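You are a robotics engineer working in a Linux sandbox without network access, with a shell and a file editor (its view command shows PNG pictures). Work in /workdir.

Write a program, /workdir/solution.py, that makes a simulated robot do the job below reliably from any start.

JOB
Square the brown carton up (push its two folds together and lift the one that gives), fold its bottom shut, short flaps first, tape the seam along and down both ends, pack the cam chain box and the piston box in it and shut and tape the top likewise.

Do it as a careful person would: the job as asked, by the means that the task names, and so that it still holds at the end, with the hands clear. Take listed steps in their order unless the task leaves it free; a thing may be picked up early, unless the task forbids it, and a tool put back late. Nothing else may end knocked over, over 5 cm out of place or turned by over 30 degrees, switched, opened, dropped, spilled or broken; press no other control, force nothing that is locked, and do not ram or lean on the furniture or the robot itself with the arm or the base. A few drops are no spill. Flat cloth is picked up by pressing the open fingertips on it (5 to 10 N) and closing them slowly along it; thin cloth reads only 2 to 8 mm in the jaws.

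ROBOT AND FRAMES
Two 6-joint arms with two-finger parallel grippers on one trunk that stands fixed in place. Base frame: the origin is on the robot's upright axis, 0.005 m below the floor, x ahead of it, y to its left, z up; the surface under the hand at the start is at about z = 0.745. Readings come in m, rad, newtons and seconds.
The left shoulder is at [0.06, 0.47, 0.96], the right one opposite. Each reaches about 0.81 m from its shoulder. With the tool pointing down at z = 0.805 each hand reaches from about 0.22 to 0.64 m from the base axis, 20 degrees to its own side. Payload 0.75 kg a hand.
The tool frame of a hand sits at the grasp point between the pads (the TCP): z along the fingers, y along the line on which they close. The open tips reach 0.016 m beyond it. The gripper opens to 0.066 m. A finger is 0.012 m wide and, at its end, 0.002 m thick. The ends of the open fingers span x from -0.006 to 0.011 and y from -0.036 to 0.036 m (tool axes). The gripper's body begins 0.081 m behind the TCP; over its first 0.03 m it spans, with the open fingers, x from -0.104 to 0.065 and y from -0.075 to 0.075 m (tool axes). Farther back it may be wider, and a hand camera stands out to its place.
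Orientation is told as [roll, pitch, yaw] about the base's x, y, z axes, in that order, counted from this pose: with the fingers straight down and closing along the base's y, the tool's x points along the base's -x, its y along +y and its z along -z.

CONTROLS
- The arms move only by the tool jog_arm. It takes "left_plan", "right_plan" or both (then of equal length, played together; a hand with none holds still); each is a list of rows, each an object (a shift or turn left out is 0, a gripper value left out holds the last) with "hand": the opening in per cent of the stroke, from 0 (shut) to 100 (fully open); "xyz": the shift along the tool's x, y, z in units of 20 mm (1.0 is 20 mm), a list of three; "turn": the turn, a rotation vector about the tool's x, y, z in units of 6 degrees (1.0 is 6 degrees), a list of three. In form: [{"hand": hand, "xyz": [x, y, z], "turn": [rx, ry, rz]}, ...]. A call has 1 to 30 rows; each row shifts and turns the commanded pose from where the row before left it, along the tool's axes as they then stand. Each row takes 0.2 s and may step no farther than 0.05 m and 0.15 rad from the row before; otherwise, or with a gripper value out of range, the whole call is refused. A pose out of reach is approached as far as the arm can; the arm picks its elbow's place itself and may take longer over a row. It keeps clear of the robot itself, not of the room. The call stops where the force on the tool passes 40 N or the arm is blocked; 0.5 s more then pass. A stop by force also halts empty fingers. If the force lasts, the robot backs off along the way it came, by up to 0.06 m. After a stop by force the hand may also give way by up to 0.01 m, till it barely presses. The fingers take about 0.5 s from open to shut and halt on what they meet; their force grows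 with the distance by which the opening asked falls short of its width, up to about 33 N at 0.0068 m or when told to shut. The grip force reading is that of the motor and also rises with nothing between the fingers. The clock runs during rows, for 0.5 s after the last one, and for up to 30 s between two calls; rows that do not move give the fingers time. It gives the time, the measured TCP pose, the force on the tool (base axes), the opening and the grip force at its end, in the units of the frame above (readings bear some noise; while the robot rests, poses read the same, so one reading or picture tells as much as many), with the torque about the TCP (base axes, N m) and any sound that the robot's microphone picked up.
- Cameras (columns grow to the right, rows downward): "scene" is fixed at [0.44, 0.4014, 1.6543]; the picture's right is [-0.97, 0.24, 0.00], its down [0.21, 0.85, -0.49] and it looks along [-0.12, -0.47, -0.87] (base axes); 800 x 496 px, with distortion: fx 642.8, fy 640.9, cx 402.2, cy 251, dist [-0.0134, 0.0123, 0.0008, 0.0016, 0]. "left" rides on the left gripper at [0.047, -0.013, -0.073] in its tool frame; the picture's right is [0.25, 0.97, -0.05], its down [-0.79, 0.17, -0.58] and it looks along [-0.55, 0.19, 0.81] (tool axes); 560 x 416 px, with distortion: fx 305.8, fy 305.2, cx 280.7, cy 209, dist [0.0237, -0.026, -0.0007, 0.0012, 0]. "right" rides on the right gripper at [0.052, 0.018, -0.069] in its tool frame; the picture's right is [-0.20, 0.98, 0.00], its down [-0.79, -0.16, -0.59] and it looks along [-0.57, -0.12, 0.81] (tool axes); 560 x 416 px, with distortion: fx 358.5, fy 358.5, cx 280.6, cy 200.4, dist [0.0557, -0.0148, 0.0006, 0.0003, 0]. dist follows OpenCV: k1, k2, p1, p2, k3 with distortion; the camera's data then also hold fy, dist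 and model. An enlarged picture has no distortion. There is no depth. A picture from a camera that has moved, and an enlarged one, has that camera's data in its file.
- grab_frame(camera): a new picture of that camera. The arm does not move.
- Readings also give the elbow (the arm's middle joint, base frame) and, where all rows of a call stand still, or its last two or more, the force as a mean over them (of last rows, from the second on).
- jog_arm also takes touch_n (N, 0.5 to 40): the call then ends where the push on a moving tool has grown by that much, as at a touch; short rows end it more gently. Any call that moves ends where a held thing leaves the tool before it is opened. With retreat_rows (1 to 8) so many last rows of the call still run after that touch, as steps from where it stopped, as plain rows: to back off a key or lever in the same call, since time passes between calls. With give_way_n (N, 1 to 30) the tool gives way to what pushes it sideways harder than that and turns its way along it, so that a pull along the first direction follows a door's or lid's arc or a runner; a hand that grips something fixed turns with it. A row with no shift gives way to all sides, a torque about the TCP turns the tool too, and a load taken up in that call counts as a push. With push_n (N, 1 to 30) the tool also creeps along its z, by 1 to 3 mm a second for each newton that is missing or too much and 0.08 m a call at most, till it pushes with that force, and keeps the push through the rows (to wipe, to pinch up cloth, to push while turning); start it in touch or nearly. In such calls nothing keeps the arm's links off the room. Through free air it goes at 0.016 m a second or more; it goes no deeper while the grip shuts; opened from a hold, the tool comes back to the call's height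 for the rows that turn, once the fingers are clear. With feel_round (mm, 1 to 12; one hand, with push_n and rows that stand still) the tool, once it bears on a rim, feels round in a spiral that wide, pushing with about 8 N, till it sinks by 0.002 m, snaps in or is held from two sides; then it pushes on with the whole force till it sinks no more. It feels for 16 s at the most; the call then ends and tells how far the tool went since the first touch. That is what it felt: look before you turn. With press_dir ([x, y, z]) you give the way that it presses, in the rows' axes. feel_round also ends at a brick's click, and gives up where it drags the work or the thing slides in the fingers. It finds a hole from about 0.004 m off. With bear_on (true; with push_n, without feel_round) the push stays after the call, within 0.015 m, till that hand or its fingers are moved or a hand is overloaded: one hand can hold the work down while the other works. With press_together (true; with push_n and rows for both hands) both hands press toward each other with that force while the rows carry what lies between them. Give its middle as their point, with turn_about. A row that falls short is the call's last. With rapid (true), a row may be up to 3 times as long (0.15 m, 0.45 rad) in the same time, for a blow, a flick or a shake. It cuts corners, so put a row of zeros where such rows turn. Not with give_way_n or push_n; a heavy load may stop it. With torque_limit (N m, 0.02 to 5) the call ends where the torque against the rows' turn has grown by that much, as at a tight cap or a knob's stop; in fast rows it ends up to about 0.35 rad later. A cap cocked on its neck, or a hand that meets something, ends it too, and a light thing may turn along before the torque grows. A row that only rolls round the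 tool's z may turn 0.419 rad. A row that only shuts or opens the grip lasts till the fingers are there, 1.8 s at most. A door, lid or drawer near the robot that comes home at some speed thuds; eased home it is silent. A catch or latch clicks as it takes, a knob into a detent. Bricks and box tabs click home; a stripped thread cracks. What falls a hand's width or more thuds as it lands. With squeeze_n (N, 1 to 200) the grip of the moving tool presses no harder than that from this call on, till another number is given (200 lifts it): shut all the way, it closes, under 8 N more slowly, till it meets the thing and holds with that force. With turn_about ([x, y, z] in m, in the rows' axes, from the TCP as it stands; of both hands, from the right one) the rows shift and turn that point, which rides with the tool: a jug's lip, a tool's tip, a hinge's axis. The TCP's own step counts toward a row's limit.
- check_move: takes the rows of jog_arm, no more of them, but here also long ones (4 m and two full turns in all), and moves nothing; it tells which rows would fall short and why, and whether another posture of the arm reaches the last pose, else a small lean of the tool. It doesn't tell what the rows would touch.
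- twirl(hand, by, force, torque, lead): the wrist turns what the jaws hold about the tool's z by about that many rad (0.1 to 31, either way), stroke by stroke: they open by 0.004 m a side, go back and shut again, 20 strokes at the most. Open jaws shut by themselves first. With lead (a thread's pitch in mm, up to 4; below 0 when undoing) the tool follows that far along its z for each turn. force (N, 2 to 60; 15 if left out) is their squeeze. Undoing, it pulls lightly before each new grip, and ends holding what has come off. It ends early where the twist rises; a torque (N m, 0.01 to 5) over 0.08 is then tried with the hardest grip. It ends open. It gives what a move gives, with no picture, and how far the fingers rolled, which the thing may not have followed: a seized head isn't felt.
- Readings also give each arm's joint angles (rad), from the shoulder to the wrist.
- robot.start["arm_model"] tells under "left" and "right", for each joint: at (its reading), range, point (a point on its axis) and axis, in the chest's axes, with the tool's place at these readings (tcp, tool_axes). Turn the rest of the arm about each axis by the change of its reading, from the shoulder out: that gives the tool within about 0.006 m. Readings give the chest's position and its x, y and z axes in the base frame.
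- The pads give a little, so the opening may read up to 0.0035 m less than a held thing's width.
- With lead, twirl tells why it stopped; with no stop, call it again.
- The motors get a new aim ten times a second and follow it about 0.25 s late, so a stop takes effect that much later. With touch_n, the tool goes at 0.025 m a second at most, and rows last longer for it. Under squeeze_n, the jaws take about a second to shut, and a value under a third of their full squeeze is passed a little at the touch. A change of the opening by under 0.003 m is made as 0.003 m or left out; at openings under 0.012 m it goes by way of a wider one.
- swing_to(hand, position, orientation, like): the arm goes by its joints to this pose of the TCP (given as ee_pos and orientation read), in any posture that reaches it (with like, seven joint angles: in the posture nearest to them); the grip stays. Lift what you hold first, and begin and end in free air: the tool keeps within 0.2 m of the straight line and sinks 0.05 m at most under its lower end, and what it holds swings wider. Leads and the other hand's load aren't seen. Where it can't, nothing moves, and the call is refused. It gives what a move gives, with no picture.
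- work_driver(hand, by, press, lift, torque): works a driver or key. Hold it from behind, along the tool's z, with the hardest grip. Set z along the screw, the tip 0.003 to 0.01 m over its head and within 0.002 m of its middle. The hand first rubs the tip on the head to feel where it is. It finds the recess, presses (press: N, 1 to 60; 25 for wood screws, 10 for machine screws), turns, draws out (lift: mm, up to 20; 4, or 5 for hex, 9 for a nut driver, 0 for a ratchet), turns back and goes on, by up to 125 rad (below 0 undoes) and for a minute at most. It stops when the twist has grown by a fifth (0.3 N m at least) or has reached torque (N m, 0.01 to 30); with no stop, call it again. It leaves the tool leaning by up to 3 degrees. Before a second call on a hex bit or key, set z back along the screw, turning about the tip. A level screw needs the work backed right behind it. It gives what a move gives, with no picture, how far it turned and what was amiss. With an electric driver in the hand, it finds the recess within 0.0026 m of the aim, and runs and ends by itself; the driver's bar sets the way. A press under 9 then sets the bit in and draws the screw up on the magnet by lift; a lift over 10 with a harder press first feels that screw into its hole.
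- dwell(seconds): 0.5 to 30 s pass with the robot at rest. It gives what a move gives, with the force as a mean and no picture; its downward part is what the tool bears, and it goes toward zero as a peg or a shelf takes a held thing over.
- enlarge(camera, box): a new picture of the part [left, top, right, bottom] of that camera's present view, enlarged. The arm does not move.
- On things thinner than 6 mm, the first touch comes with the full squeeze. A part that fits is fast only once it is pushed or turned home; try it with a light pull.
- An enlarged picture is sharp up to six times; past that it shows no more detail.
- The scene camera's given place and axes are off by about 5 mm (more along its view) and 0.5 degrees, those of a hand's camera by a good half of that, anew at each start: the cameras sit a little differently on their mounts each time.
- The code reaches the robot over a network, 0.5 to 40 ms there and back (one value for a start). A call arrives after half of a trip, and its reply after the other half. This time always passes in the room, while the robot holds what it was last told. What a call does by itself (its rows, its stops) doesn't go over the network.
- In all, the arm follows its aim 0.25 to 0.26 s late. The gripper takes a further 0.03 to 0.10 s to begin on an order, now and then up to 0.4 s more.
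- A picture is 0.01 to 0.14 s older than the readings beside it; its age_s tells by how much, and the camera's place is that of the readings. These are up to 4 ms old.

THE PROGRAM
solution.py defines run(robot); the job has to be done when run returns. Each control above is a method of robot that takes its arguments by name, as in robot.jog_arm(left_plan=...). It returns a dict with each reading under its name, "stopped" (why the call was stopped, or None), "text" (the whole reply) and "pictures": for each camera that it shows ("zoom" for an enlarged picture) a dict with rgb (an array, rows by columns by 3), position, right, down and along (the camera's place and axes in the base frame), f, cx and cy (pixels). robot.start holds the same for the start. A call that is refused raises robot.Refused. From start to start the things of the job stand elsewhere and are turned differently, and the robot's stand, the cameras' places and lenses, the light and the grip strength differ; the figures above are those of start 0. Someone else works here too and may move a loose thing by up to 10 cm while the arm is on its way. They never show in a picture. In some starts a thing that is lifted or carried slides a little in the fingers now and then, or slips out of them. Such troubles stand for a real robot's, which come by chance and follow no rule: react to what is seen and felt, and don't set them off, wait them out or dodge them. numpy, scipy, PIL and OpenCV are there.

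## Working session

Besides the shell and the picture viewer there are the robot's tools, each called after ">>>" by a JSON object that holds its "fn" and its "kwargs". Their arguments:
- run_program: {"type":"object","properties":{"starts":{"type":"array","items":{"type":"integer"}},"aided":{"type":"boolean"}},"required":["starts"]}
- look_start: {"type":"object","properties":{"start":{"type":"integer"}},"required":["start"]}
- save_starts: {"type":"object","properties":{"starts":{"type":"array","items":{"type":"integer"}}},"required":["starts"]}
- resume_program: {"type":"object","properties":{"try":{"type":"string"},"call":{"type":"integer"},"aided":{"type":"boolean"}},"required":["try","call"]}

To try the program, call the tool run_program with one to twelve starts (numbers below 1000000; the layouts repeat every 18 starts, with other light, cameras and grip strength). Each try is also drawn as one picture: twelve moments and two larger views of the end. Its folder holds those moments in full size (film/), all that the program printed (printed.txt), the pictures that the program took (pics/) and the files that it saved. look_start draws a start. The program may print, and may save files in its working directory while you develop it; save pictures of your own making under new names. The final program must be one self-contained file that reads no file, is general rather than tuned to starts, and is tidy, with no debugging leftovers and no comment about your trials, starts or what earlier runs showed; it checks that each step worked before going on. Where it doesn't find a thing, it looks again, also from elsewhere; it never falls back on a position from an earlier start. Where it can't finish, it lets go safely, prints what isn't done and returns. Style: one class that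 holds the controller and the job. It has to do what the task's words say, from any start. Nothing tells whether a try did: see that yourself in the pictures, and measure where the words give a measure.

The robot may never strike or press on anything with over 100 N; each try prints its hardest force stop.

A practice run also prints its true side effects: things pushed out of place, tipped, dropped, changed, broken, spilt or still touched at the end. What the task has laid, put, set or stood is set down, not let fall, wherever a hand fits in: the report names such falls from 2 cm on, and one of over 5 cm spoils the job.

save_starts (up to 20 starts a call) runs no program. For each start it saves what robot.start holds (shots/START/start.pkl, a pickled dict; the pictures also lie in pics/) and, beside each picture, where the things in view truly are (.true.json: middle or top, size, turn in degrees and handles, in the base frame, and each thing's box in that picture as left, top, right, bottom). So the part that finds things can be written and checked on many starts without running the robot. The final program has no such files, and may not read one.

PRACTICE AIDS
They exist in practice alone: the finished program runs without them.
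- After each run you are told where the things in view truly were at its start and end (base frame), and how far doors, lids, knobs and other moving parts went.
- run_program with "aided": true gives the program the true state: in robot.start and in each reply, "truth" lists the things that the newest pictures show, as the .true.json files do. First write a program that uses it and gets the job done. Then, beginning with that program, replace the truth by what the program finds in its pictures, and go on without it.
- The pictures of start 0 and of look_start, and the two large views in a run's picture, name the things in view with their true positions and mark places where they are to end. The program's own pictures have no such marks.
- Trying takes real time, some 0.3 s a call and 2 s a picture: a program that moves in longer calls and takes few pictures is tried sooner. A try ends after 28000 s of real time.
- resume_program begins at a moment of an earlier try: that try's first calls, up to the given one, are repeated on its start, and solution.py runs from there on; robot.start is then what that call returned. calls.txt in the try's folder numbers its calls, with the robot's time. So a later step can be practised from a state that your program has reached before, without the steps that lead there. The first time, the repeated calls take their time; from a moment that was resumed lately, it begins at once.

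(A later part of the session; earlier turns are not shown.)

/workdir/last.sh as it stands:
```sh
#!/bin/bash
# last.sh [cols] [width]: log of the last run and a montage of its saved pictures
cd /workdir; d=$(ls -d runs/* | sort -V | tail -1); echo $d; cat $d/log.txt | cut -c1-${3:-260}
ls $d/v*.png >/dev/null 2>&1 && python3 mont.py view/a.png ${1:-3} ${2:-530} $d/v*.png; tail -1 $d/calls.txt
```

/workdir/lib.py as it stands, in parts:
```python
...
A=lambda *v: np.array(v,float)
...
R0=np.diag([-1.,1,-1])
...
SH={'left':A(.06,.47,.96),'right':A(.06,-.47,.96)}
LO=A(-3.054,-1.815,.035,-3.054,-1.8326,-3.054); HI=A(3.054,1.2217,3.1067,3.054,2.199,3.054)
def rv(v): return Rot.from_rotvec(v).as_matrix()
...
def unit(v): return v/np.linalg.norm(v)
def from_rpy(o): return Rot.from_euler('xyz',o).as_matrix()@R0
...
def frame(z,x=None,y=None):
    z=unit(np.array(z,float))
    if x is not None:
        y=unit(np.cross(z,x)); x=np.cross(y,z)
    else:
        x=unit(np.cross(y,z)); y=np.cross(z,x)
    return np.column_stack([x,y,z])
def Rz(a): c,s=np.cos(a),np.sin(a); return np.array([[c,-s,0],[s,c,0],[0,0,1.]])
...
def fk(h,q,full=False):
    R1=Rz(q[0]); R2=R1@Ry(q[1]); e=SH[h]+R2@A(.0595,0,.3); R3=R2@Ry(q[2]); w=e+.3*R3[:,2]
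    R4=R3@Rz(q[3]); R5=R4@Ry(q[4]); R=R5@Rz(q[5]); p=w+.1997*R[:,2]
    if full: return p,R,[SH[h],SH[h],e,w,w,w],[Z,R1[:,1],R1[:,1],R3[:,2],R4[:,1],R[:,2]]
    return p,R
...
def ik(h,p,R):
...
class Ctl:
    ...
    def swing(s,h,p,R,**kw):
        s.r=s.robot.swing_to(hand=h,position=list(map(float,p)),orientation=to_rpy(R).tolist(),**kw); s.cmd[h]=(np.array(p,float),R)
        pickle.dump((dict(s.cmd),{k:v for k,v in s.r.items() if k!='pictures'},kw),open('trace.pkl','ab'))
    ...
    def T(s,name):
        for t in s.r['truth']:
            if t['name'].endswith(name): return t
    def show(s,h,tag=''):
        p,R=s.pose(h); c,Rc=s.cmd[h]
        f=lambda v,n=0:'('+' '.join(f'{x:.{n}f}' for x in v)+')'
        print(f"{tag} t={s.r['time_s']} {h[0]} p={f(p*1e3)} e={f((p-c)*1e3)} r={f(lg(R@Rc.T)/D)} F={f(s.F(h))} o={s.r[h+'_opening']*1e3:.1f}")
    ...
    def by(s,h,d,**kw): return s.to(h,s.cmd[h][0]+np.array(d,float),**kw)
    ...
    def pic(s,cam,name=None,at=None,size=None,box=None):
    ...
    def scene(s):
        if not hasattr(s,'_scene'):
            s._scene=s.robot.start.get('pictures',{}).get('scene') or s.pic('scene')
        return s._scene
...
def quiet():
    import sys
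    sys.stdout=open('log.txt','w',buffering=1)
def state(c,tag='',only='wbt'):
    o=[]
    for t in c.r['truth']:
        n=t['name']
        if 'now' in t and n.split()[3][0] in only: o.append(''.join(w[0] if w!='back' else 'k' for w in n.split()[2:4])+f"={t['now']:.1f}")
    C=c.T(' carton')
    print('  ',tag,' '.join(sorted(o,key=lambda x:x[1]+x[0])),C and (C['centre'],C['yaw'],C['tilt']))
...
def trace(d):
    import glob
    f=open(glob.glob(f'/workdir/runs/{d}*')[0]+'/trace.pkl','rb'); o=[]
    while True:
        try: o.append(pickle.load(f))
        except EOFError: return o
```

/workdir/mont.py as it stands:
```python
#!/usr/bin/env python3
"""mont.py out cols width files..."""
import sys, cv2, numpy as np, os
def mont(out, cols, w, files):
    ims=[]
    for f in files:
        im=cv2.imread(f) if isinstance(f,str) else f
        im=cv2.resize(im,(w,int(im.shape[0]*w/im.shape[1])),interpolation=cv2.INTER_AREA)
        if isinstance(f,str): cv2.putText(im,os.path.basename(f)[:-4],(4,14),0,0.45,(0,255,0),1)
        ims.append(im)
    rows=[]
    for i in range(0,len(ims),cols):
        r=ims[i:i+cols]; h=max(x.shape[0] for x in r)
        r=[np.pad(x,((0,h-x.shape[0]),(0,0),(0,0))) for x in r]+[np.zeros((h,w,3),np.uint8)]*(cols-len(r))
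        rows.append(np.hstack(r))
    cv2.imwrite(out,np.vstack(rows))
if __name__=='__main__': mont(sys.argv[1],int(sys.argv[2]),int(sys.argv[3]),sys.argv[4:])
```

>>> {"fn": "run_program", "kwargs": {"starts": [14], "aided": true}}

```text
start 14: the program ran to its end; ended at 23 s after 19 calls; force stops 0; side effects: parts carton right is still touched; parts carton back is still touched; parts carton left is still touched; picture: runs/012_start14/film.png
truly, at the start (base frame, m): brown carton middle [0.39, -0.14, 0.749], turned -87.0 degrees; cam chain box middle [0.37, 0.198, 0.761], turned -102.0 degrees; brown carton inside top [0.346, -0.142, 0.836], turned -87.0 degrees; piston box middle [0.479, 0.224, 0.773], turned -32.0 degrees; brown carton left wall middle [0.389, -0.105, 0.756], turned to 2.0 degrees (shut 90.0, open 0.0); brown carton left bottom flap middle [0.299, -0.109, 0.756], turned to 0.0 degrees (shut 90.0, open 0.0); brown carton front bottom flap middle [0.297, -0.145, 0.749], turned to 0.0 degrees (shut 90.0, open 0.0); brown carton left top flap middle [0.479, -0.101, 0.756], turned to 0.0 degrees (shut 90.0, open 0.0); brown carton front top flap middle [0.484, -0.136, 0.749], turned to 0.0 degrees (shut 90.0, open 0.0); brown carton back wall middle [0.398, -0.31, 0.759], turned to 178.0 degrees (shut 90.0, open 0.0); brown carton back bottom flap middle [0.305, -0.314, 0.759], turned to 0.0 degrees (shut 90.0, open 0.0); brown carton back top flap middle [0.492, -0.306, 0.759], turned to 0.0 degrees (shut 90.0, open 0.0); brown carton right wall middle [0.4, -0.345, 0.752], turned to 2.0 degrees (shut 90.0, open 0.0); brown carton right bottom flap middle [0.31, -0.349, 0.752], turned to -0.0 degrees (shut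 90.0, open 0.0); brown carton right top flap middle [0.49, -0.341, 0.752], turned to -0.0 degrees (shut 90.0, open 0.0); red tape gun middle [0.438, -0.503, 0.776], turned -14.0 degrees
truly, at the end (base frame, m): brown carton middle [0.379, -0.069, 0.75], turned -85.0 degrees; cam chain box middle [0.372, 0.195, 0.761], turned -101.0 degrees; brown carton inside top [0.334, -0.072, 0.837], turned -85.0 degrees; piston box middle [0.479, 0.224, 0.773], turned -32.0 degrees; brown carton left wall middle [0.375, -0.034, 0.757], turned to 2.0 degrees (shut 90.0, open 0.0); brown carton right wall middle [0.398, -0.273, 0.755], turned to 2.0 degrees (shut 90.0, open 0.0); brown carton left top flap middle [0.465, -0.025, 0.757], turned to 0.0 degrees (shut 90.0, open 0.0); brown carton left bottom flap middle [0.286, -0.042, 0.757], turned to 0.0 degrees (shut 90.0, open 0.0); brown carton right bottom flap middle [0.308, -0.281, 0.755], turned to -0.0 degrees (shut 90.0, open 0.0); brown carton back wall middle [0.394, -0.238, 0.762], turned to 178.0 degrees (shut 90.0, open 0.0); brown carton front top flap middle [0.472, -0.06, 0.75], turned to 0.0 degrees (shut 90.0, open 0.0); brown carton right top flap middle [0.487, -0.265, 0.755], turned to -0.0 degrees (shut 90.0, open 0.0); brown carton front bottom flap middle [0.285, -0.078, 0.75], turned to 0.0 degrees (shut 90.0, open 0.0); brown carton back bottom flap middle [0.301, -0.247, 0.762], turned to 0.0 degrees (shut 90.0, open 0.0); red tape gun middle [0.446, -0.512, 0.776], turned -15.0 degrees; brown carton back top flap middle [0.488, -0.229, 0.762], turned to 0.0 degrees (shut 90.0, open 0.0)
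truly, parts that move: brown carton left wall turns from 90 (shut) to 0 (open) degrees: 2 at the start, 2 to 2 on the way, 2 at the end; brown carton left bottom flap turns from 90 (shut) to 0 (open) degrees: 0 at the start, 0 to 0 on the way, 0 at the end; brown carton front bottom flap turns from 90 (shut) to 0 (open) degrees: 0 at the start, 0 to 0 on the way, 0 at the end; brown carton left top flap turns from 90 (shut) to 0 (open) degrees: 0 at the start, 0 to 0 on the way, 0 at the end; brown carton front top flap turns from 90 (shut) to 0 (open) degrees: 0 at the start, 0 to 0 on the way, 0 at the end; brown carton back wall turns from 90 (shut) to 0 (open) degrees: 178 at the start, 178 to 178 on the way, 178 at the end; brown carton back bottom flap turns from 90 (shut) to 0 (open) degrees: 0 at the start, 0 to 0 on the way, 0 at the end; brown carton back top flap turns from 90 (shut) to 0 (open) degrees: 0 at the start, 0 to 0 on the way, 0 at the end
```

```bash
cd /workdir && ./last.sh 2 560
```

```text
runs/012_start14
 t=1.5 l p=(343 88 963) e=(0 0 -2) r=(0 0 -0) F=(1 -0 4) o=65.9
 t=1.5 r p=(380 -174 990) e=(-0 0 -2) r=(-0 0 0) F=(-0 0 4) o=65.9
 t=13.8 l p=(368 39 766) e=(-1 -1 6) r=(-0 0 0) F=(-9 11 19) o=0.0
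 t=13.8 r p=(410 -415 770) e=(7 -15 5) r=(-1 -1 -1) F=(1 -18 18) o=32.8
    kw=178.0 lw=2.0 rw=2.0 ([0.385, -0.11, 0.749], -87.0, 0)
 t=14.9 l p=(368 38 766) e=(-1 -1 6) r=(-0 0 0) F=(-9 10 18) o=0.0
 t=14.9 r p=(411 -406 770) e=(8 -17 5) r=(-0 -1 -1) F=(6 -22 21) o=33.3
    kw=178.0 lw=2.0 rw=2.0 ([0.383, -0.103, 0.749], -86.0, 0)
 t=16.1 l p=(368 38 766) e=(-1 -1 6) r=(-0 0 0) F=(-9 10 18) o=0.0
 t=16.1 r p=(411 -395 770) e=(9 -18 5) r=(-0 -1 -1) F=(5 -20 20) o=33.3
    kw=178.0 lw=2.0 rw=2.0 ([0.38, -0.093, 0.749], -85.0, 0)
 t=17.2 l p=(369 38 767) e=(1 -1 7) r=(-1 0 0) F=(-10 11 18) o=0.0
 t=17.2 r p=(410 -379 770) e=(8 -12 5) r=(-0 -1 -2) F=(7 -12 13) o=33.0
    kw=178.0 lw=2.0 rw=2.0 ([0.379, -0.077, 0.749], -85.0, 0)
0 t=18.4 r p=(406 -374 770) e=(5 -12 -4) r=(-0 0 -2) F=(11 -12 1) o=33.0
    kw=178.0 lw=2.0 rw=2.0 ([0.379, -0.072, 0.749], -84.0, 0)
1 t=19.5 r p=(402 -373 770) e=(0 -14 -13) r=(-1 1 -2) F=(12 -13 -11) o=33.0
    kw=178.0 lw=2.0 rw=2.0 ([0.379, -0.07, 0.749], -85.0, 0)
2 t=20.7 r p=(402 -371 777) e=(1 -16 -15) r=(-1 1 -2) F=(13 -15 -12) o=33.0
    kw=178.0 lw=2.0 rw=2.0 ([0.378, -0.069, 0.75], -85.0, 1)
0 t=21.4 r p=(402 -371 777) e=(1 -16 -15) r=(-1 1 -2) F=(12 -15 -13) o=33.0
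    kw=178.0 lw=2.0 rw=2.0 ([0.379, -0.069, 0.75], -85.0, 1)
1 t=22.1 r p=(402 -370 777) e=(0 -16 -15) r=(-1 1 -2) F=(12 -15 -13) o=33.0
    kw=178.0 lw=2.0 rw=2.0 ([0.379, -0.069, 0.75], -85.0, 1)
2 t=22.9 r p=(402 -370 777) e=(0 -16 -15) r=(-1 1 -2) F=(12 -15 -12) o=33.0
    kw=178.0 lw=2.0 rw=2.0 ([0.379, -0.069, 0.75], -85.0, 1)
19 22.9 s jog_arm
```

View /workdir/view/a.png

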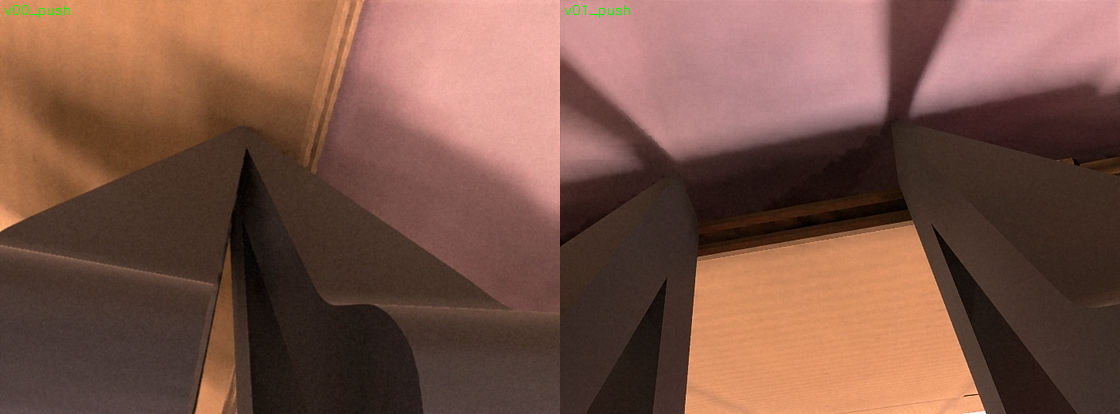

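```bash
cd /workdir && cat > solution.py <<'EOF'
import sys; sys.path.insert(0,'/workdir')
from lib import *
def run(robot):
    quiet()
    c=Ctl(robot); S=c.scene()
    C=c.T(' carton'); u=Rz(C['yaw']*D)@X; v=np.cross(Z,u)
    c.by('right',-.012*Z+.012*u,step=.004); c.by('right',.05*u); c.by('left',.008*Z); c.by('left',.035*u,step=.01); c.by('left',-.01*u); c.by('left',-.008*Z)
    c.by('right',-.004*Z); c.by('right',-.025*u,step=.004)
    for th in range(9):
        ok=c.by('right',-.005*u+(.006*Z if th in (2,3,4) else 0),step=.003); c.show('left');c.show('right',str(th)); state(c,'','w')
        if th==4: c.pic('left','push',box=[180,100,360,220]);c.pic('right','push',box=[160,60,460,260])
        if not ok or c.T('right wall')['now']>5: break
EOF
```

```text
(no output)
```

>>> {"fn": "resume_program", "kwargs": {"try": "012_start14", "call": 19, "aided": true}}

```text
start 14: the program crashed; ended at 32 s after 10 calls; force stops 0; side effects: parts carton right is still touched; parts carton back is still touched; parts carton left is still touched; picture: runs/013_start14/film.png
truly, at the start (base frame, m): brown carton middle [0.39, -0.14, 0.749], turned -87.0 degrees; cam chain box middle [0.37, 0.198, 0.761], turned -102.0 degrees; brown carton inside top [0.346, -0.142, 0.836], turned -87.0 degrees; piston box middle [0.479, 0.224, 0.773], turned -32.0 degrees; brown carton left wall middle [0.389, -0.105, 0.756], turned to 2.0 degrees (shut 90.0, open 0.0); brown carton left bottom flap middle [0.299, -0.109, 0.756], turned to 0.0 degrees (shut 90.0, open 0.0); brown carton front bottom flap middle [0.297, -0.145, 0.749], turned to 0.0 degrees (shut 90.0, open 0.0); brown carton left top flap middle [0.479, -0.101, 0.756], turned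 to 0.0 degrees (shut 90.0, open 0.0); brown carton front top flap middle [0.484, -0.136, 0.749], turned to 0.0 degrees (shut 90.0, open 0.0); brown carton back wall middle [0.398, -0.31, 0.759], turned to 178.0 degrees (shut 90.0, open 0.0); brown carton back bottom flap middle [0.305, -0.314, 0.759], turned to 0.0 degrees (shut 90.0, open 0.0); brown carton back top flap middle [0.492, -0.306, 0.759], turned to 0.0 degrees (shut 90.0, open 0.0); brown carton right wall middle [0.4, -0.345, 0.752], turned to 2.0 degrees (shut 90.0, open 0.0); brown carton right bottom flap middle [0.31, -0.349, 0.752], turned to -0.0 degrees (shut 90.0, open 0.0); brown carton right top flap middle [0.49, -0.341, 0.752], turned to -0.0 degrees (shut 90.0, open 0.0); red tape gun middle [0.438, -0.503, 0.776], turned -14.0 degrees
truly, at the end (base frame, m): brown carton middle [0.378, -0.102, 0.749], turned -85.0 degrees; cam chain box middle [0.372, 0.195, 0.761], turned -101.0 degrees; brown carton inside top [0.334, -0.106, 0.836], turned -85.0 degrees; piston box middle [0.479, 0.224, 0.773], turned -32.0 degrees; brown carton left wall middle [0.375, -0.067, 0.756], turned to 2.0 degrees (shut 90.0, open 0.0); brown carton right wall middle [0.397, -0.306, 0.752], turned to 2.0 degrees (shut 90.0, open 0.0); brown carton left top flap middle [0.465, -0.058, 0.756], turned to 0.0 degrees (shut 90.0, open 0.0); brown carton left bottom flap middle [0.286, -0.075, 0.756], turned to 0.0 degrees (shut 90.0, open 0.0); brown carton right bottom flap middle [0.308, -0.314, 0.752], turned to -0.0 degrees (shut 90.0, open 0.0); brown carton back wall middle [0.394, -0.271, 0.759], turned to 178.0 degrees (shut 90.0, open 0.0); red tape gun middle [0.446, -0.512, 0.776], turned -15.0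 degrees; brown carton front top flap middle [0.472, -0.093, 0.749], turned to 0.0 degrees (shut 90.0, open 0.0); brown carton right top flap middle [0.487, -0.297, 0.752], turned to -0.1 degrees (shut 90.0, open 0.0); brown carton front bottom flap middle [0.285, -0.11, 0.749], turned to 0.0 degrees (shut 90.0, open 0.0); brown carton back bottom flap middle [0.301, -0.279, 0.759], turned to 0.1 degrees (shut 90.0, open 0.0); brown carton back top flap middle [0.487, -0.262, 0.759], turned to 0.1 degrees (shut 90.0, open 0.0)
truly, parts that move: brown carton left wall turns from 90 (shut) to 0 (open) degrees: 2 at the start, 2 to 2 on the way, 2 at the end; brown carton left bottom flap turns from 90 (shut) to 0 (open) degrees: 0 at the start, 0 to 0 on the way, 0 at the end; brown carton front bottom flap turns from 90 (shut) to 0 (open) degrees: 0 at the start, 0 to 0 on the way, 0 at the end; brown carton left top flap turns from 90 (shut) to 0 (open) degrees: 0 at the start, 0 to 0 on the way, 0 at the end; brown carton front top flap turns from 90 (shut) to 0 (open) degrees: 0 at the start, 0 to 0 on the way, 0 at the end; brown carton back wall turns from 90 (shut) to 0 (open) degrees: 178 at the start, 178 to 178 on the way, 178 at the end; brown carton back bottom flap turns from 90 (shut) to 0 (open) degrees: 0 at the start, 0 to 0.1 on the way, 0.1 at the end; brown carton back top flap turns from 90 (shut) to 0 (open) degrees: 0 at the start, 0 to 0.1 on the way, 0.1 at the end
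Traceback (most recent call last):
  File "solution.py", line 12, in run
    if not ok or c.T('right wall')['now']>5: break
                 ~~~~~~~~~~~~~~~~~^^^^^^^
TypeError: 'NoneType' object is not subscriptable
```

```bash
cd /workdir && ./last.sh 2 560
```

```text
runs/013_start14
cmd from /workdir/runs/012_start14/trace.pkl
 t=32.5 l p=(373 -2 767) e=(2 -4 7) r=(-1 0 0) F=(2 -1 12) o=0.0
0 t=32.5 r p=(408 -403 772) e=(4 -16 -4) r=(-1 -0 -1) F=(10 -16 3) o=33.0
    kw=178.0 lw=2.0 ([0.378, -0.102, 0.749], -85.0, 0)
29 32.5 s jog_arm
```

View /workdir/view/a.png

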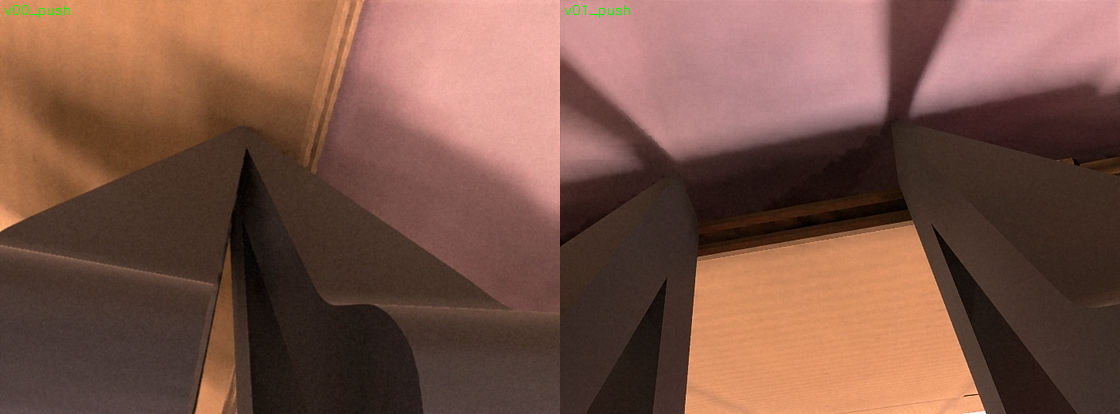

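```bash
cd /workdir && cat > solution.py <<'EOF'
import sys; sys.path.insert(0,'/workdir')
from lib import *
def run(robot):
    quiet()
    c=Ctl(robot); S=c.scene()
    C=c.T(' carton'); u=Rz(C['yaw']*D)@X; v=np.cross(Z,u)
    for th in range(9):
        ok=c.by('right',-.005*u+(.006*Z if th in (1,2,3) else 0),step=.003); c.show('left');c.show('right',str(th)); state(c,'','w')
        if th==3: c.pic('left','push',box=[180,100,360,220]);c.pic('right','push',box=[160,60,460,260])
        if not ok or c.T('left wall')['now']>5: break
EOF
```

```text
(no output)
```

>>> {"fn": "resume_program", "kwargs": {"try": "013_start14", "call": 29, "aided": true}}

```text
start 14: the program ran to its end; ended at 42 s after 12 calls; force stops 0; side effects: parts carton right is still touched; parts carton back is still touched; parts carton left is still touched; picture: runs/014_start14/film.png
truly, at the start (base frame, m): brown carton middle [0.39, -0.14, 0.749], turned -87.0 degrees; cam chain box middle [0.37, 0.198, 0.761], turned -102.0 degrees; brown carton inside top [0.346, -0.142, 0.836], turned -87.0 degrees; piston box middle [0.479, 0.224, 0.773], turned -32.0 degrees; brown carton left wall middle [0.389, -0.105, 0.756], turned to 2.0 degrees (shut 90.0, open 0.0); brown carton left bottom flap middle [0.299, -0.109, 0.756], turned to 0.0 degrees (shut 90.0, open 0.0); brown carton front bottom flap middle [0.297, -0.145, 0.749], turned to 0.0 degrees (shut 90.0, open 0.0); brown carton left top flap middle [0.479, -0.101, 0.756], turned to 0.0 degrees (shut 90.0, open 0.0); brown carton front top flap middle [0.484, -0.136, 0.749], turned to 0.0 degrees (shut 90.0, open 0.0); brown carton back wall middle [0.398, -0.31, 0.759], turned to 178.0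 degrees (shut 90.0, open 0.0); brown carton back bottom flap middle [0.305, -0.314, 0.759], turned to 0.0 degrees (shut 90.0, open 0.0); brown carton back top flap middle [0.492, -0.306, 0.759], turned to 0.0 degrees (shut 90.0, open 0.0); brown carton right wall middle [0.4, -0.345, 0.752], turned to 2.0 degrees (shut 90.0, open 0.0); brown carton right bottom flap middle [0.31, -0.349, 0.752], turned to -0.0 degrees (shut 90.0, open 0.0); brown carton right top flap middle [0.49, -0.341, 0.752], turned to -0.0 degrees (shut 90.0, open 0.0); red tape gun middle [0.438, -0.503, 0.776], turned -14.0 degrees
truly, at the end (base frame, m): brown carton middle [0.381, -0.061, 0.75], turned -86.0 degrees; cam chain box middle [0.372, 0.195, 0.761], turned -101.0 degrees; brown carton inside top [0.337, -0.063, 0.837], turned -86.0 degrees; piston box middle [0.479, 0.224, 0.773], turned -32.0 degrees; brown carton left wall middle [0.378, -0.026, 0.757], turned to 2.0 degrees (shut 90.0, open 0.0); brown carton left top flap middle [0.468, -0.019, 0.757], turned to 0.0 degrees (shut 90.0, open 0.0); brown carton right wall middle [0.396, -0.265, 0.756], turned to 2.0 degrees (shut 90.0, open 0.0); brown carton left bottom flap middle [0.289, -0.032, 0.757], turned to 0.0 degrees (shut 90.0, open 0.0); brown carton front top flap middle [0.475, -0.054, 0.75], turned to 0.0 degrees (shut 90.0, open 0.0); brown carton front bottom flap middle [0.287, -0.068, 0.75], turned to -0.0 degrees (shut 90.0, open 0.0); brown carton right bottom flap middle [0.307, -0.272, 0.756], turned to -0.1 degrees (shut 90.0, open 0.0); brown carton back wall middle [0.394, -0.23, 0.762], turned to 178.0 degrees (shut 90.0, open 0.0); brown carton right top flap middle [0.486, -0.258, 0.756], turned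 to -0.1 degrees (shut 90.0, open 0.0); brown carton back bottom flap middle [0.3, -0.237, 0.762], turned to 0.1 degrees (shut 90.0, open 0.0); brown carton back top flap middle [0.487, -0.223, 0.762], turned to 0.1 degrees (shut 90.0, open 0.0); red tape gun middle [0.446, -0.512, 0.776], turned -15.0 degrees
truly, parts that move: brown carton left wall turns from 90 (shut) to 0 (open) degrees: 2 at the start, 2 to 2 on the way, 2 at the end; brown carton left bottom flap turns from 90 (shut) to 0 (open) degrees: 0 at the start, 0 to 0 on the way, 0 at the end; brown carton front bottom flap turns from 90 (shut) to 0 (open) degrees: 0 at the start, 0 to 0 on the way, -0 at the end; brown carton left top flap turns from 90 (shut) to 0 (open) degrees: 0 at the start, 0 to 0 on the way, 0 at the end; brown carton front top flap turns from 90 (shut) to 0 (open) degrees: 0 at the start, 0 to 0 on the way, 0 at the end; brown carton back wall turns from 90 (shut) to 0 (open) degrees: 178 at the start, 178 to 178 on the way, 178 at the end; brown carton back bottom flap turns from 90 (shut) to 0 (open) degrees: 0 at the start, 0 to 0.1 on the way, 0.1 at the end; brown carton back top flap turns from 90 (shut) to 0 (open) degrees: 0 at the start, 0 to 0.1 on the way, 0.1 at the end
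```

```bash
cd /workdir && ./last.sh 2 560
```

```text
runs/014_start14
cmd from /workdir/runs/013_start14/trace.pkl
 t=33.4 l p=(374 -1 767) e=(3 -4 7) r=(-1 0 0) F=(4 -0 13) o=0.0
0 t=33.4 r p=(409 -402 772) e=(5 -20 -4) r=(-1 -0 -2) F=(13 -22 2) o=33.0
    kw=178.0 lw=2.0 rw=2.0 ([0.379, -0.101, 0.749], -85.0, 0)
 t=34.6 l p=(378 1 767) e=(6 -1 7) r=(-1 -0 1) F=(4 4 13) o=0.0
1 t=34.6 r p=(405 -396 772) e=(2 -19 -10) r=(-1 1 -2) F=(13 -20 -6) o=33.0
    kw=178.0 lw=2.0 rw=2.0 ([0.38, -0.094, 0.749], -86.0, 0)
 t=35.7 l p=(379 2 767) e=(7 -0 7) r=(-1 -0 1) F=(1 5 15) o=0.0
2 t=35.7 r p=(404 -392 774) e=(1 -21 -14) r=(-1 1 -2) F=(13 -22 -13) o=33.0
    kw=178.0 lw=2.0 rw=2.0 ([0.381, -0.091, 0.749], -85.0, 0)
 t=36.8 l p=(380 3 768) e=(9 0 8) r=(-1 -0 1) F=(3 5 14) o=0.0
3 t=36.8 r p=(403 -387 779) e=(1 -20 -15) r=(-1 1 -2) F=(12 -20 -13) o=33.0
    kw=178.0 lw=2.0 rw=2.0 ([0.382, -0.086, 0.751], -85.0, 1)
 t=37.8 l p=(381 3 768) e=(9 1 8) r=(-1 -0 1) F=(1 6 16) o=0.0
4 t=37.8 r p=(402 -384 780) e=(1 -22 -15) r=(-1 2 -2) F=(13 -22 -11) o=33.0
    kw=178.0 lw=2.0 rw=2.0 ([0.382, -0.083, 0.751], -86.0, 1)
 t=38.8 l p=(382 4 769) e=(10 1 9) r=(-1 -0 1) F=(3 8 14) o=0.0
5 t=38.8 r p=(400 -376 779) e=(-2 -20 -15) r=(-1 2 -2) F=(14 -20 -11) o=33.0
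    kw=178.0 lw=2.0 rw=2.0 ([0.382, -0.075, 0.751], -86.0, 1)
 t=39.7 l p=(382 4 769) e=(10 1 9) r=(-1 -0 1) F=(3 7 16) o=0.0
6 t=39.7 r p=(400 -372 779) e=(-1 -21 -15) r=(-1 2 -2) F=(12 -21 -10) o=33.0
    kw=178.0 lw=2.0 rw=2.0 ([0.381, -0.071, 0.751], -86.0, 1)
 t=40.6 l p=(382 4 769) e=(10 1 9) r=(-1 -0 1) F=(2 7 16) o=0.0
7 t=40.6 r p=(400 -369 778) e=(-0 -23 -16) r=(-2 2 -2) F=(13 -23 -11) o=33.0
    kw=178.0 lw=2.0 rw=2.0 ([0.381, -0.068, 0.751], -86.0, 1)
 t=41.5 l p=(382 4 769) e=(11 1 9) r=(-1 -0 1) F=(3 8 14) o=0.0
8 t=41.5 r p=(398 -362 778) e=(-2 -21 -16) r=(-1 2 -2) F=(15 -20 -12) o=33.0
    kw=178.0 lw=2.0 rw=2.0 ([0.381, -0.061, 0.75], -86.0, 1)
41 41.5 s jog_arm
```

View /workdir/view/a.png

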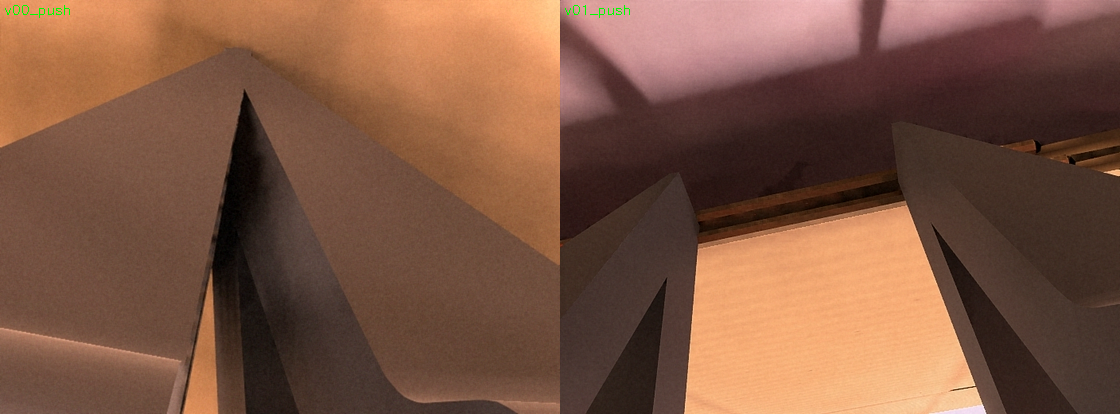

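```bash
cd /workdir
cat >> lib.py <<'EOF'

# ---------- collision model ----------
def hand_balls(o=.066,cam=(.05,0,-.071)):
    B=[]
    for s in (-1,1):
        y=lambda t:s*(o/2+t)
        B+=[(-.001,y(.001),.014,.002),(.007,y(.001),.014,.002),(-.003,y(.002),.003,.005),(.007,y(.002),.003,.005),(-.007,y(.004),-.012,.007),(.008,y(.004),-.012,.007),
            (-.013,y(.006),-.03,.009),(.011,y(.006),-.03,.009),(-.019,y(.009),-.052,.012),(.017,y(.009),-.052,.012),(0,y(.009),-.07,.02)]
    B+=[(x,y,-.096,.016) for x in (-.008,.008) for y in np.linspace(-.062,.062,7)]
    B+=[(-.02,0,-.108,.031),(-.094,0,-.112,.031),(-.06,0,-.125,.016),(*cam,.016),(0,0,-.15,.032),(0,0,-.2,.04)]
    return np.array(B)
def balls(h,q,H):
    p,R,pts,ax=fk(h,q,True); s,e,w=pts[0],pts[2],pts[3]
    return np.vstack([np.c_[p+H[:,:3]@R.T,H[:,3]],[[*(e+(w-e)*t),.04] for t in np.linspace(0,.85,7)]])
def box_dist(B,box):
    c,R,half=box; d=abs((B[:,:3]-c)@R)-half
    return np.linalg.norm(np.maximum(d,0),axis=1)+np.minimum(d.max(1),0)-B[:,3]
def world(T,z0):
    O={'table':(A(.6,0,z0-.05),np.eye(3),A(.5,1.2,.05)),'deck':(A(0,0,.81),np.eye(3),A(.19,.65,.025))}
    for t in T.values():
        n=t['name']
        if 'size' in t and 'centre' in t and len(t['size'])==3 and n!='brown carton': O[n]=(A(*t['centre']),Rz(t['yaw']*D),A(*t['size'])/2)
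        elif 'shirt' in n: O[n]=(A(*t['centre']),np.eye(3),A(.1,.11,.05))
    return O
def clearance(h,q,O,H,other=None,why=False):
    B=balls(h,q,H); d={n:box_dist(B,b).min() for n,b in O.items()}
    if other is not None: d['arm']=(np.linalg.norm(B[:,None,:3]-other[:,:3],axis=2)-B[:,None,3]-other[:,3]).min()
    n=len(H); d['self']=(np.linalg.norm(B[n-5,:3]-B[n:,:3],axis=1)-.031-.03).min()+.03
    d['base']=box_dist(B[:n],(SH[h]+A(0,0,.05),np.eye(3),A(.07,.07,.2))).min()
    k=min(d,key=d.get)
    return (d[k],k) if why else d[k]
def plan(h,q0,q1,O,H,other,margin=.025,seed=0):
    g=np.random.default_rng(seed); f=lambda q:clearance(h,q,O,H,other)
    m=min(margin,f(q0)-.002,f(q1)-.002)
    def free(a,b):
        n=int(abs(b-a).max()/.06)+2; Q=[a+(b-a)*t for t in np.linspace(0,1,n)]
        return all(f(Q[i])>=m for i in g.permutation(n))
    if free(q0,q1): return [q1]
    for k in range(400):
        s=.1+k*.004
        a=np.clip(q0+A(0,-.3,-.1,0,0,0)*g.uniform(0,2)+g.normal(0,s,6)*.5,LO+.1,HI-.1); b=np.clip(q1+A(0,-.3,-.1,0,0,0)*g.uniform(0,2)+g.normal(0,s,6)*.5,LO+.1,HI-.1)
        a[2]=max(a[2],.45); b[2]=max(b[2],.45)
        if f(a)>m and f(b)>m and free(q0,a) and free(b,q1) and free(a,b):
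            return [a,q1] if free(a,q1) else [b,q1] if free(q0,b) else [a,b,q1]
    raise RuntimeError('no path')
OTHER={'left':'right','right':'left'}
def travel(c,h,q1,O,extra=None,margin=.025):
    H=hand_balls(c.r[h+'_opening']); o=OTHER[h]
    if extra is not None: H=np.vstack([extra,H])
    q=c.q(h)
    for w in plan(h,q,q1,O,H,balls(o,c.q(o),hand_balls(c.r[o+'_opening'])),margin):
        n=int(abs(w-q).max()/1.0)+1
        for t in np.arange(1,n+1)/n:
            x=q+(w-q)*t; j=x*A(-1,1,1,-1,1,-1) if h=='left' else x
            c.swing(h,*fk(h,x),like=np.insert(j,2,0).tolist())
        q=w
EOF
cat > solution.py <<'EOF'
import sys; sys.path.insert(0,'/workdir')
from lib import *
def run(robot):
    quiet()
    c=Ctl(robot); g=np.random.default_rng(1); T={t['name']:t for t in c.r['truth']}
    z0=c.T('box')['foot_top_z'][0]
    O={'table':(A(.6,0,z0+.01),np.eye(3),A(.5,1.2,.05)),'deck':(A(0,0,.81),np.eye(3),A(.19,.65,.025)),'far':(A(.85,0,.9),np.eye(3),A(.25,1,.3))}
    for h,sg in (('left',1),('right',-1)):
        o=OTHER[h]; travel(c,o,ik(o,A(.3,-sg*.6,1.05),R0)[0],O)
        cam=robot.start['pictures'][h]; Rs=from_rpy(robot.start[h+'_orientation'])
        camp=Rs.T@(cam['position']-robot.start[h+'_ee_pos']); along=Rs.T@cam['along']
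        Q=[]
        while len(Q)<36:
            tg=A(g.uniform(.5,.72),g.uniform(-.25,.1),.8); p=A(g.uniform(.15,.5),g.uniform(-.5,.45),g.uniform(.93,1.3)); d=unit(tg-p)
            R=rv(d*g.uniform(0,6.3))@frame(d,x=Z)@frame(along,x=X).T
            S=[q for q in ik(h,p-R@camp,R) if (q>LO+.15).all() and (q<HI-.15).all() and q[2]>.6 and abs(q[4])>.3 and clearance(h,q,O,hand_balls(),balls(o,c.q(o),hand_balls()))>.05]
            if S: Q.append(S[g.integers(len(S))])
        while Q:
            i=int(np.argmin([abs(q-c.q(h)).sum() for q in Q])); q=Q.pop(i)
            try: travel(c,h,q,O)
            except Exception as e: print('fail',e); continue
            print(h,((c.q(h)-q)*1e3).round(0))
            c.pic(h,h)
            for t in c.r['truth']: T[t['name']]=t
    travel(c,h,ik(h,A(.3,-.6,1.05),R0)[0],O); c.pic('scene','scene')
    pickle.dump(T,open('T.pkl','wb'))
EOF
```

```text
(no output)
```

>>> {"fn": "run_program", "kwargs": {"starts": [14,5,12], "aided": true}}

```text
start 14: the program ran to its end; ended at 177 s after 194 calls; force stops 0; side effects: none; picture: runs/015_start14/film.png
truly, at the start (base frame, m): brown carton middle [0.39, -0.14, 0.749], turned -87.0 degrees; cam chain box middle [0.37, 0.198, 0.761], turned -102.0 degrees; brown carton inside top [0.346, -0.142, 0.836], turned -87.0 degrees; piston box middle [0.479, 0.224, 0.773], turned -32.0 degrees; brown carton left wall middle [0.389, -0.105, 0.756], turned to 2.0 degrees (shut 90.0, open 0.0); brown carton left bottom flap middle [0.299, -0.109, 0.756], turned to 0.0 degrees (shut 90.0, open 0.0); brown carton front bottom flap middle [0.297, -0.145, 0.749], turned to 0.0 degrees (shut 90.0, open 0.0); brown carton left top flap middle [0.479, -0.101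, 0.756], turned to 0.0 degrees (shut 90.0, open 0.0); brown carton front top flap middle [0.484, -0.136, 0.749], turned to 0.0 degrees (shut 90.0, open 0.0); brown carton back wall middle [0.398, -0.31, 0.759], turned to 178.0 degrees (shut 90.0, open 0.0); brown carton back bottom flap middle [0.305, -0.314, 0.759], turned to 0.0 degrees (shut 90.0, open 0.0); brown carton back top flap middle [0.492, -0.306, 0.759], turned to 0.0 degrees (shut 90.0, open 0.0); brown carton right wall middle [0.4, -0.345, 0.752], turned to 2.0 degrees (shut 90.0, open 0.0); brown carton right bottom flap middle [0.31, -0.349, 0.752], turned to -0.0 degrees (shut 90.0, open 0.0); brown carton right top flap middle [0.49, -0.341, 0.752], turned to -0.0 degrees (shut 90.0, open 0.0); red tape gun middle [0.438, -0.503, 0.776], turned -14.0 degrees
truly, at the end (base frame, m): brown carton middle [0.39, -0.14, 0.749], turned -87.0 degrees; cam chain box middle [0.37, 0.198, 0.761], turned -102.0 degrees; brown carton inside top [0.346, -0.142, 0.836], turned -87.0 degrees; piston box middle [0.479, 0.224, 0.773], turned -32.0 degrees; red tape gun middle [0.438, -0.503, 0.776], turned -14.0 degrees; brown carton right bottom flap middle [0.31, -0.349, 0.752], turned to -0.0 degrees (shut 90.0, open 0.0); brown carton right wall middle [0.4, -0.345, 0.752], turned to 2.0 degrees (shut 90.0, open 0.0); brown carton back bottom flap middle [0.305, -0.314, 0.759], turned to 0.0 degrees (shut 90.0, open 0.0); blue work t-shirt middle [0.591, -0.744, 0.793], its own corners (two of the hem, then the upper outer ends) [[0.542, -0.839, 0.749], [0.563, -0.809, 0.749], [0.625, -0.843, 0.778], [0.61, -0.841, 0.751]], the middle of its top edge [0.616, -0.687, 0.826], 12% lying open; brown carton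 back wall middle [0.398, -0.31, 0.759], turned to 178.0 degrees (shut 90.0, open 0.0)
truly, parts that move: brown carton left wall turns from 90 (shut) to 0 (open) degrees: 2 at the start, 2 to 2 on the way, 2 at the end; brown carton left bottom flap turns from 90 (shut) to 0 (open) degrees: 0 at the start, 0 to 0 on the way, 0 at the end; brown carton front bottom flap turns from 90 (shut) to 0 (open) degrees: 0 at the start, 0 to 0 on the way, 0 at the end; brown carton left top flap turns from 90 (shut) to 0 (open) degrees: 0 at the start, 0 to 0 on the way, 0 at the end; brown carton front top flap turns from 90 (shut) to 0 (open) degrees: 0 at the start, 0 to 0 on the way, 0 at the end; brown carton back wall turns from 90 (shut) to 0 (open) degrees: 178 at the start, 178 to 178 on the way, 178 at the end; brown carton back bottom flap turns from 90 (shut) to 0 (open) degrees: 0 at the start, 0 to 0 on the way, 0 at the end; brown carton back top flap turns from 90 (shut) to 0 (open) degrees: 0 at the start, 0 to 0 on the way, 0 at the end

start 5: the program ran to its end; ended at 176 s after 194 calls; force stops 0; side effects: none; picture: runs/015_start5/film.png
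truly, at the start (base frame, m): brown carton middle [0.422, -0.101, 0.742], turned -87.0 degrees; cam chain box middle [0.325, 0.145, 0.753], turned 5.0 degrees; brown carton inside top [0.377, -0.103, 0.828], turned -87.0 degrees; piston box middle [0.479, 0.146, 0.764], turned -108.0 degrees; brown carton back bottom flap middle [0.337, -0.276, 0.751], turned to 0.0 degrees (shut 90.0, open 0.0); brown carton back wall middle [0.431, -0.271, 0.751], turned to 178.0 degrees (shut 90.0, open 0.0); brown carton front bottom flap middle [0.328, -0.106, 0.742], turned to 0.0 degrees (shut 90.0, open 0.0); brown carton left bottom flap middle [0.33, -0.071, 0.749], turned to 0.0 degrees (shut 90.0, open 0.0); brown carton left wall middle [0.42, -0.066, 0.749], turned to 2.0 degrees (shut 90.0, open 0.0); brown carton back top flap middle [0.525, -0.265, 0.751], turned to 0.0 degrees (shut 90.0, open 0.0); brown carton front top flap middle [0.515, -0.096, 0.742], turned to 0.0 degrees (shut 90.0, open 0.0); brown carton left top flap middle [0.509, -0.061, 0.749], turned to 0.0 degrees (shut 90.0, open 0.0); blue towel tub middle [0.617, 0.413, 0.768], turned -91.0 degrees; yellow towel middle [0.649, 0.409, 0.77], its own corners [[0.61, 0.414, 0.745], [0.546, 0.339, 0.761], [0.725, 0.317, 0.745], [0.746, 0.532, 0.767]], 29% lying open; red tape gun middle [0.495, -0.521, 0.769], turned -9.0 degrees; carton leaflet middle [0.784, -0.103, 0.873], turned -95.0 degrees
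truly, at the end (base frame, m): brown carton middle [0.422, -0.101, 0.742], turned -87.0 degrees; cam chain box middle [0.325, 0.145, 0.753], turned 5.0 degrees; brown carton inside top [0.377, -0.103, 0.828], turned -87.0 degrees; piston box middle [0.479, 0.146, 0.764], turned -108.0 degrees; red tape gun middle [0.495, -0.521, 0.769], turned -9.0 degrees; brown carton right bottom flap middle [0.343, -0.311, 0.745], turned to -0.0 degrees (shut 90.0, open 0.0); brown carton back bottom flap middle [0.337, -0.276, 0.751], turned to 0.0 degrees (shut 90.0, open 0.0); brown carton right wall middle [0.433, -0.306, 0.745], turned to 2.0 degrees (shut 90.0, open 0.0); blue work t-shirt middle [0.623, -0.756, 0.786], its own corners (two of the hem, then the upper outer ends) [[0.579, -0.854, 0.742], [0.598, -0.822, 0.741], [0.661, -0.854, 0.771], [0.647, -0.853, 0.744]], the middle of its top edge [0.646, -0.698, 0.819], 12% lying open
truly, parts that move: brown carton back bottom flap turns from 90 (shut) to 0 (open) degrees: 0 at the start, 0 to 0 on the way, 0 at the end; brown carton back wall turns from 90 (shut) to 0 (open) degrees: 178 at the start, 178 to 178 on the way, 178 at the end; brown carton front bottom flap turns from 90 (shut) to 0 (open) degrees: 0 at the start, 0 to 0 on the way, 0 at the end; brown carton left bottom flap turns from 90 (shut) to 0 (open) degrees: 0 at the start, 0 to 0 on the way, 0 at the end; brown carton left wall turns from 90 (shut) to 0 (open) degrees: 2 at the start, 2 to 2 on the way, 2 at the end; brown carton back top flap turns from 90 (shut) to 0 (open) degrees: 0 at the start, 0 to 0 on the way, 0 at the end; brown carton front top flap turns from 90 (shut) to 0 (open) degrees: 0 at the start, 0 to 0 on the way, 0 at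 the end; brown carton left top flap turns from 90 (shut) to 0 (open) degrees: 0 at the start, 0 to 0 on the way, 0 at the end

start 12: the program ran to its end; ended at 166 s after 192 calls; force stops 0; side effects: none; picture: runs/015_start12/film.png
truly, at the start (base frame, m): brown carton middle [0.467, -0.086, 0.747], turned -106.0 degrees; cam chain box middle [0.379, 0.217, 0.759], turned 36.0 degrees; brown carton inside top [0.424, -0.073, 0.833], turned -106.0 degrees; piston box middle [0.533, 0.221, 0.771], turned 130.0 degrees; brown carton front bottom flap middle [0.377, -0.06, 0.747], turned to 0.0 degrees (shut 90.0, open 0.0); brown carton left bottom flap middle [0.39, -0.027, 0.754], turned to 0.0 degrees (shut 90.0, open 0.0); brown carton left wall middle [0.477, -0.052, 0.754], turned to 2.0 degrees (shut 90.0, open 0.0); brown carton back bottom flap middle [0.329, -0.222, 0.757], turned to 0.0 degrees (shut 90.0, open 0.0); brown carton back wall middle [0.419, -0.249, 0.757], turned to 178.0 degrees (shut 90.0, open 0.0); brown carton front top flap middle [0.557, -0.113, 0.747], turned to 0.0 degrees (shut 90.0, open 0.0); brown carton left top flap middle [0.563, -0.078, 0.754], turned to 0.0 degrees (shut 90.0, open 0.0); brown carton back top flap middle [0.509, -0.276, 0.757], turned to 0.0 degrees (shut 90.0, open 0.0); carton leaflet middle [0.777, -0.001, 0.878], turned -102.0 degrees; red tape gun middle [0.502, -0.473, 0.774], turned 0.0 degrees
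truly, at the end (base frame, m): brown carton middle [0.467, -0.086, 0.747], turned -106.0 degrees; cam chain box middle [0.379, 0.217, 0.759], turned 36.0 degrees; brown carton inside top [0.424, -0.073, 0.833], turned -106.0 degrees; piston box middle [0.533, 0.221, 0.771], turned 130.0 degrees; red tape gun middle [0.502, -0.473, 0.774], turned 0.0 degrees; blue work t-shirt middle [0.637, -0.671, 0.791], its own corners (two of the hem, then the upper outer ends) [[0.593, -0.768, 0.747], [0.612, -0.737, 0.746], [0.676, -0.768, 0.776], [0.662, -0.767, 0.749]], the middle of its top edge [0.66, -0.613, 0.824], 12% lying open; brown carton right wall middle [0.409, -0.283, 0.75], turned to 2.0 degrees (shut 90.0, open 0.0)
truly, parts that move: brown carton front bottom flap turns from 90 (shut) to 0 (open) degrees: 0 at the start, 0 to 0 on the way, 0 at the end; brown carton left bottom flap turns from 90 (shut) to 0 (open) degrees: 0 at the start, 0 to 0 on the way, 0 at the end; brown carton left wall turns from 90 (shut) to 0 (open) degrees: 2 at the start, 2 to 2 on the way, 2 at the end; brown carton back bottom flap turns from 90 (shut) to 0 (open) degrees: 0 at the start, 0 to 0 on the way, 0 at the end; brown carton back wall turns from 90 (shut) to 0 (open) degrees: 178 at the start, 178 to 178 on the way, 178 at the end; brown carton front top flap turns from 90 (shut) to 0 (open) degrees: 0 at the start, 0 to 0 on the way, 0 at the end; brown carton left top flap turns from 90 (shut) to 0 (open) degrees: 0 at the start, 0 to 0 on the way, 0 at the end; brown carton back top flap turns from 90 (shut) to 0 (open) degrees: 0 at the start, 0 to 0 on the way, 0 at the end
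```

```bash
cd /workdir; ls -d runs/*|tail -3; grep -h fail runs/01[5-7]*/log.txt | cut -c1-250 | head; head -12 runs/015*/log.txt; python3 mont.py view/a.png 6 260 $(ls runs/015*/v*.png | awk 'NR%4==0')
```

```text
runs/015_start12
runs/015_start14
runs/015_start5
fail it found no way there; nothing moved
==> runs/015_start12/log.txt <==
left [ 4.  2. 18. -1.  8.  1.]
left [-5.  5. 12.  8. -4. -5.]
left [-3.  8.  7.  4. 15.  8.]
left [-3. 39. -3.  6.  8.  0.]
left [-0.  1. -2. -9. -2. -3.]
left [ 4. 31. -4. -7. -4.  1.]
left [  5.  -2.  10. -12.  -6.   7.]
left [-4. 35. 11. -0. -3. -5.]
left [ -3.   2.  14. -11.   3.  -1.]
left [  3.  40.  -3. -12.   2.  -5.]
left [ 6. 19. -1. -1. -9.  8.]
left [-4. -2. 20. -3. -7.  2.]

==> runs/015_start14/log.txt <==
left [ 0. 18.  4.  7.  9.  1.]
left [ -2.   0.  10.   2. -10.  -5.]
left [-2. 37. -4. -0.  8.  4.]
left [ 2.  2. 21. -7. -8.  0.]
left [-2.  6. 16. -3.  1.  3.]
left [-1. 39. -5.  4.  6. -0.]
left [ 4.  5. 13.  2.  4. -8.]
left [ 5. 32.  2.  9.  2. -8.]
left [ -3.   2.  17.  -6.  -7. -14.]
left [ -3.   7.  18. -10.  10.  -3.]
left [ 3. 49. -4.  4.  4. -6.]
left [-1. 41.  4.  2. -0. -6.]

==> runs/015_start5/log.txt <==
left [ 1. 37. -4.  2. 11. -1.]
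left [  5.   3.  18. -14.  -5.   5.]
left [-3. 41. 15.  7.  1. -0.]
left [-2.  4.  1. -1. -6. -8.]
left [-3. 38. -8.  2. 14. -5.]
left [-1. 30. 17.  5. -6. -4.]
left [ 5.  5. 10. -9.  1. -2.]
left [-3. 12. 13.  5.  9. -7.]
left [ 2. 30. -4.  2. 10. -1.]
left [-4. 29. -5.  3.  8.  1.]
left [ 2. 20. -5. -2.  8. 11.]
left [-5.  7. 12. 14. -3.  5.]
```

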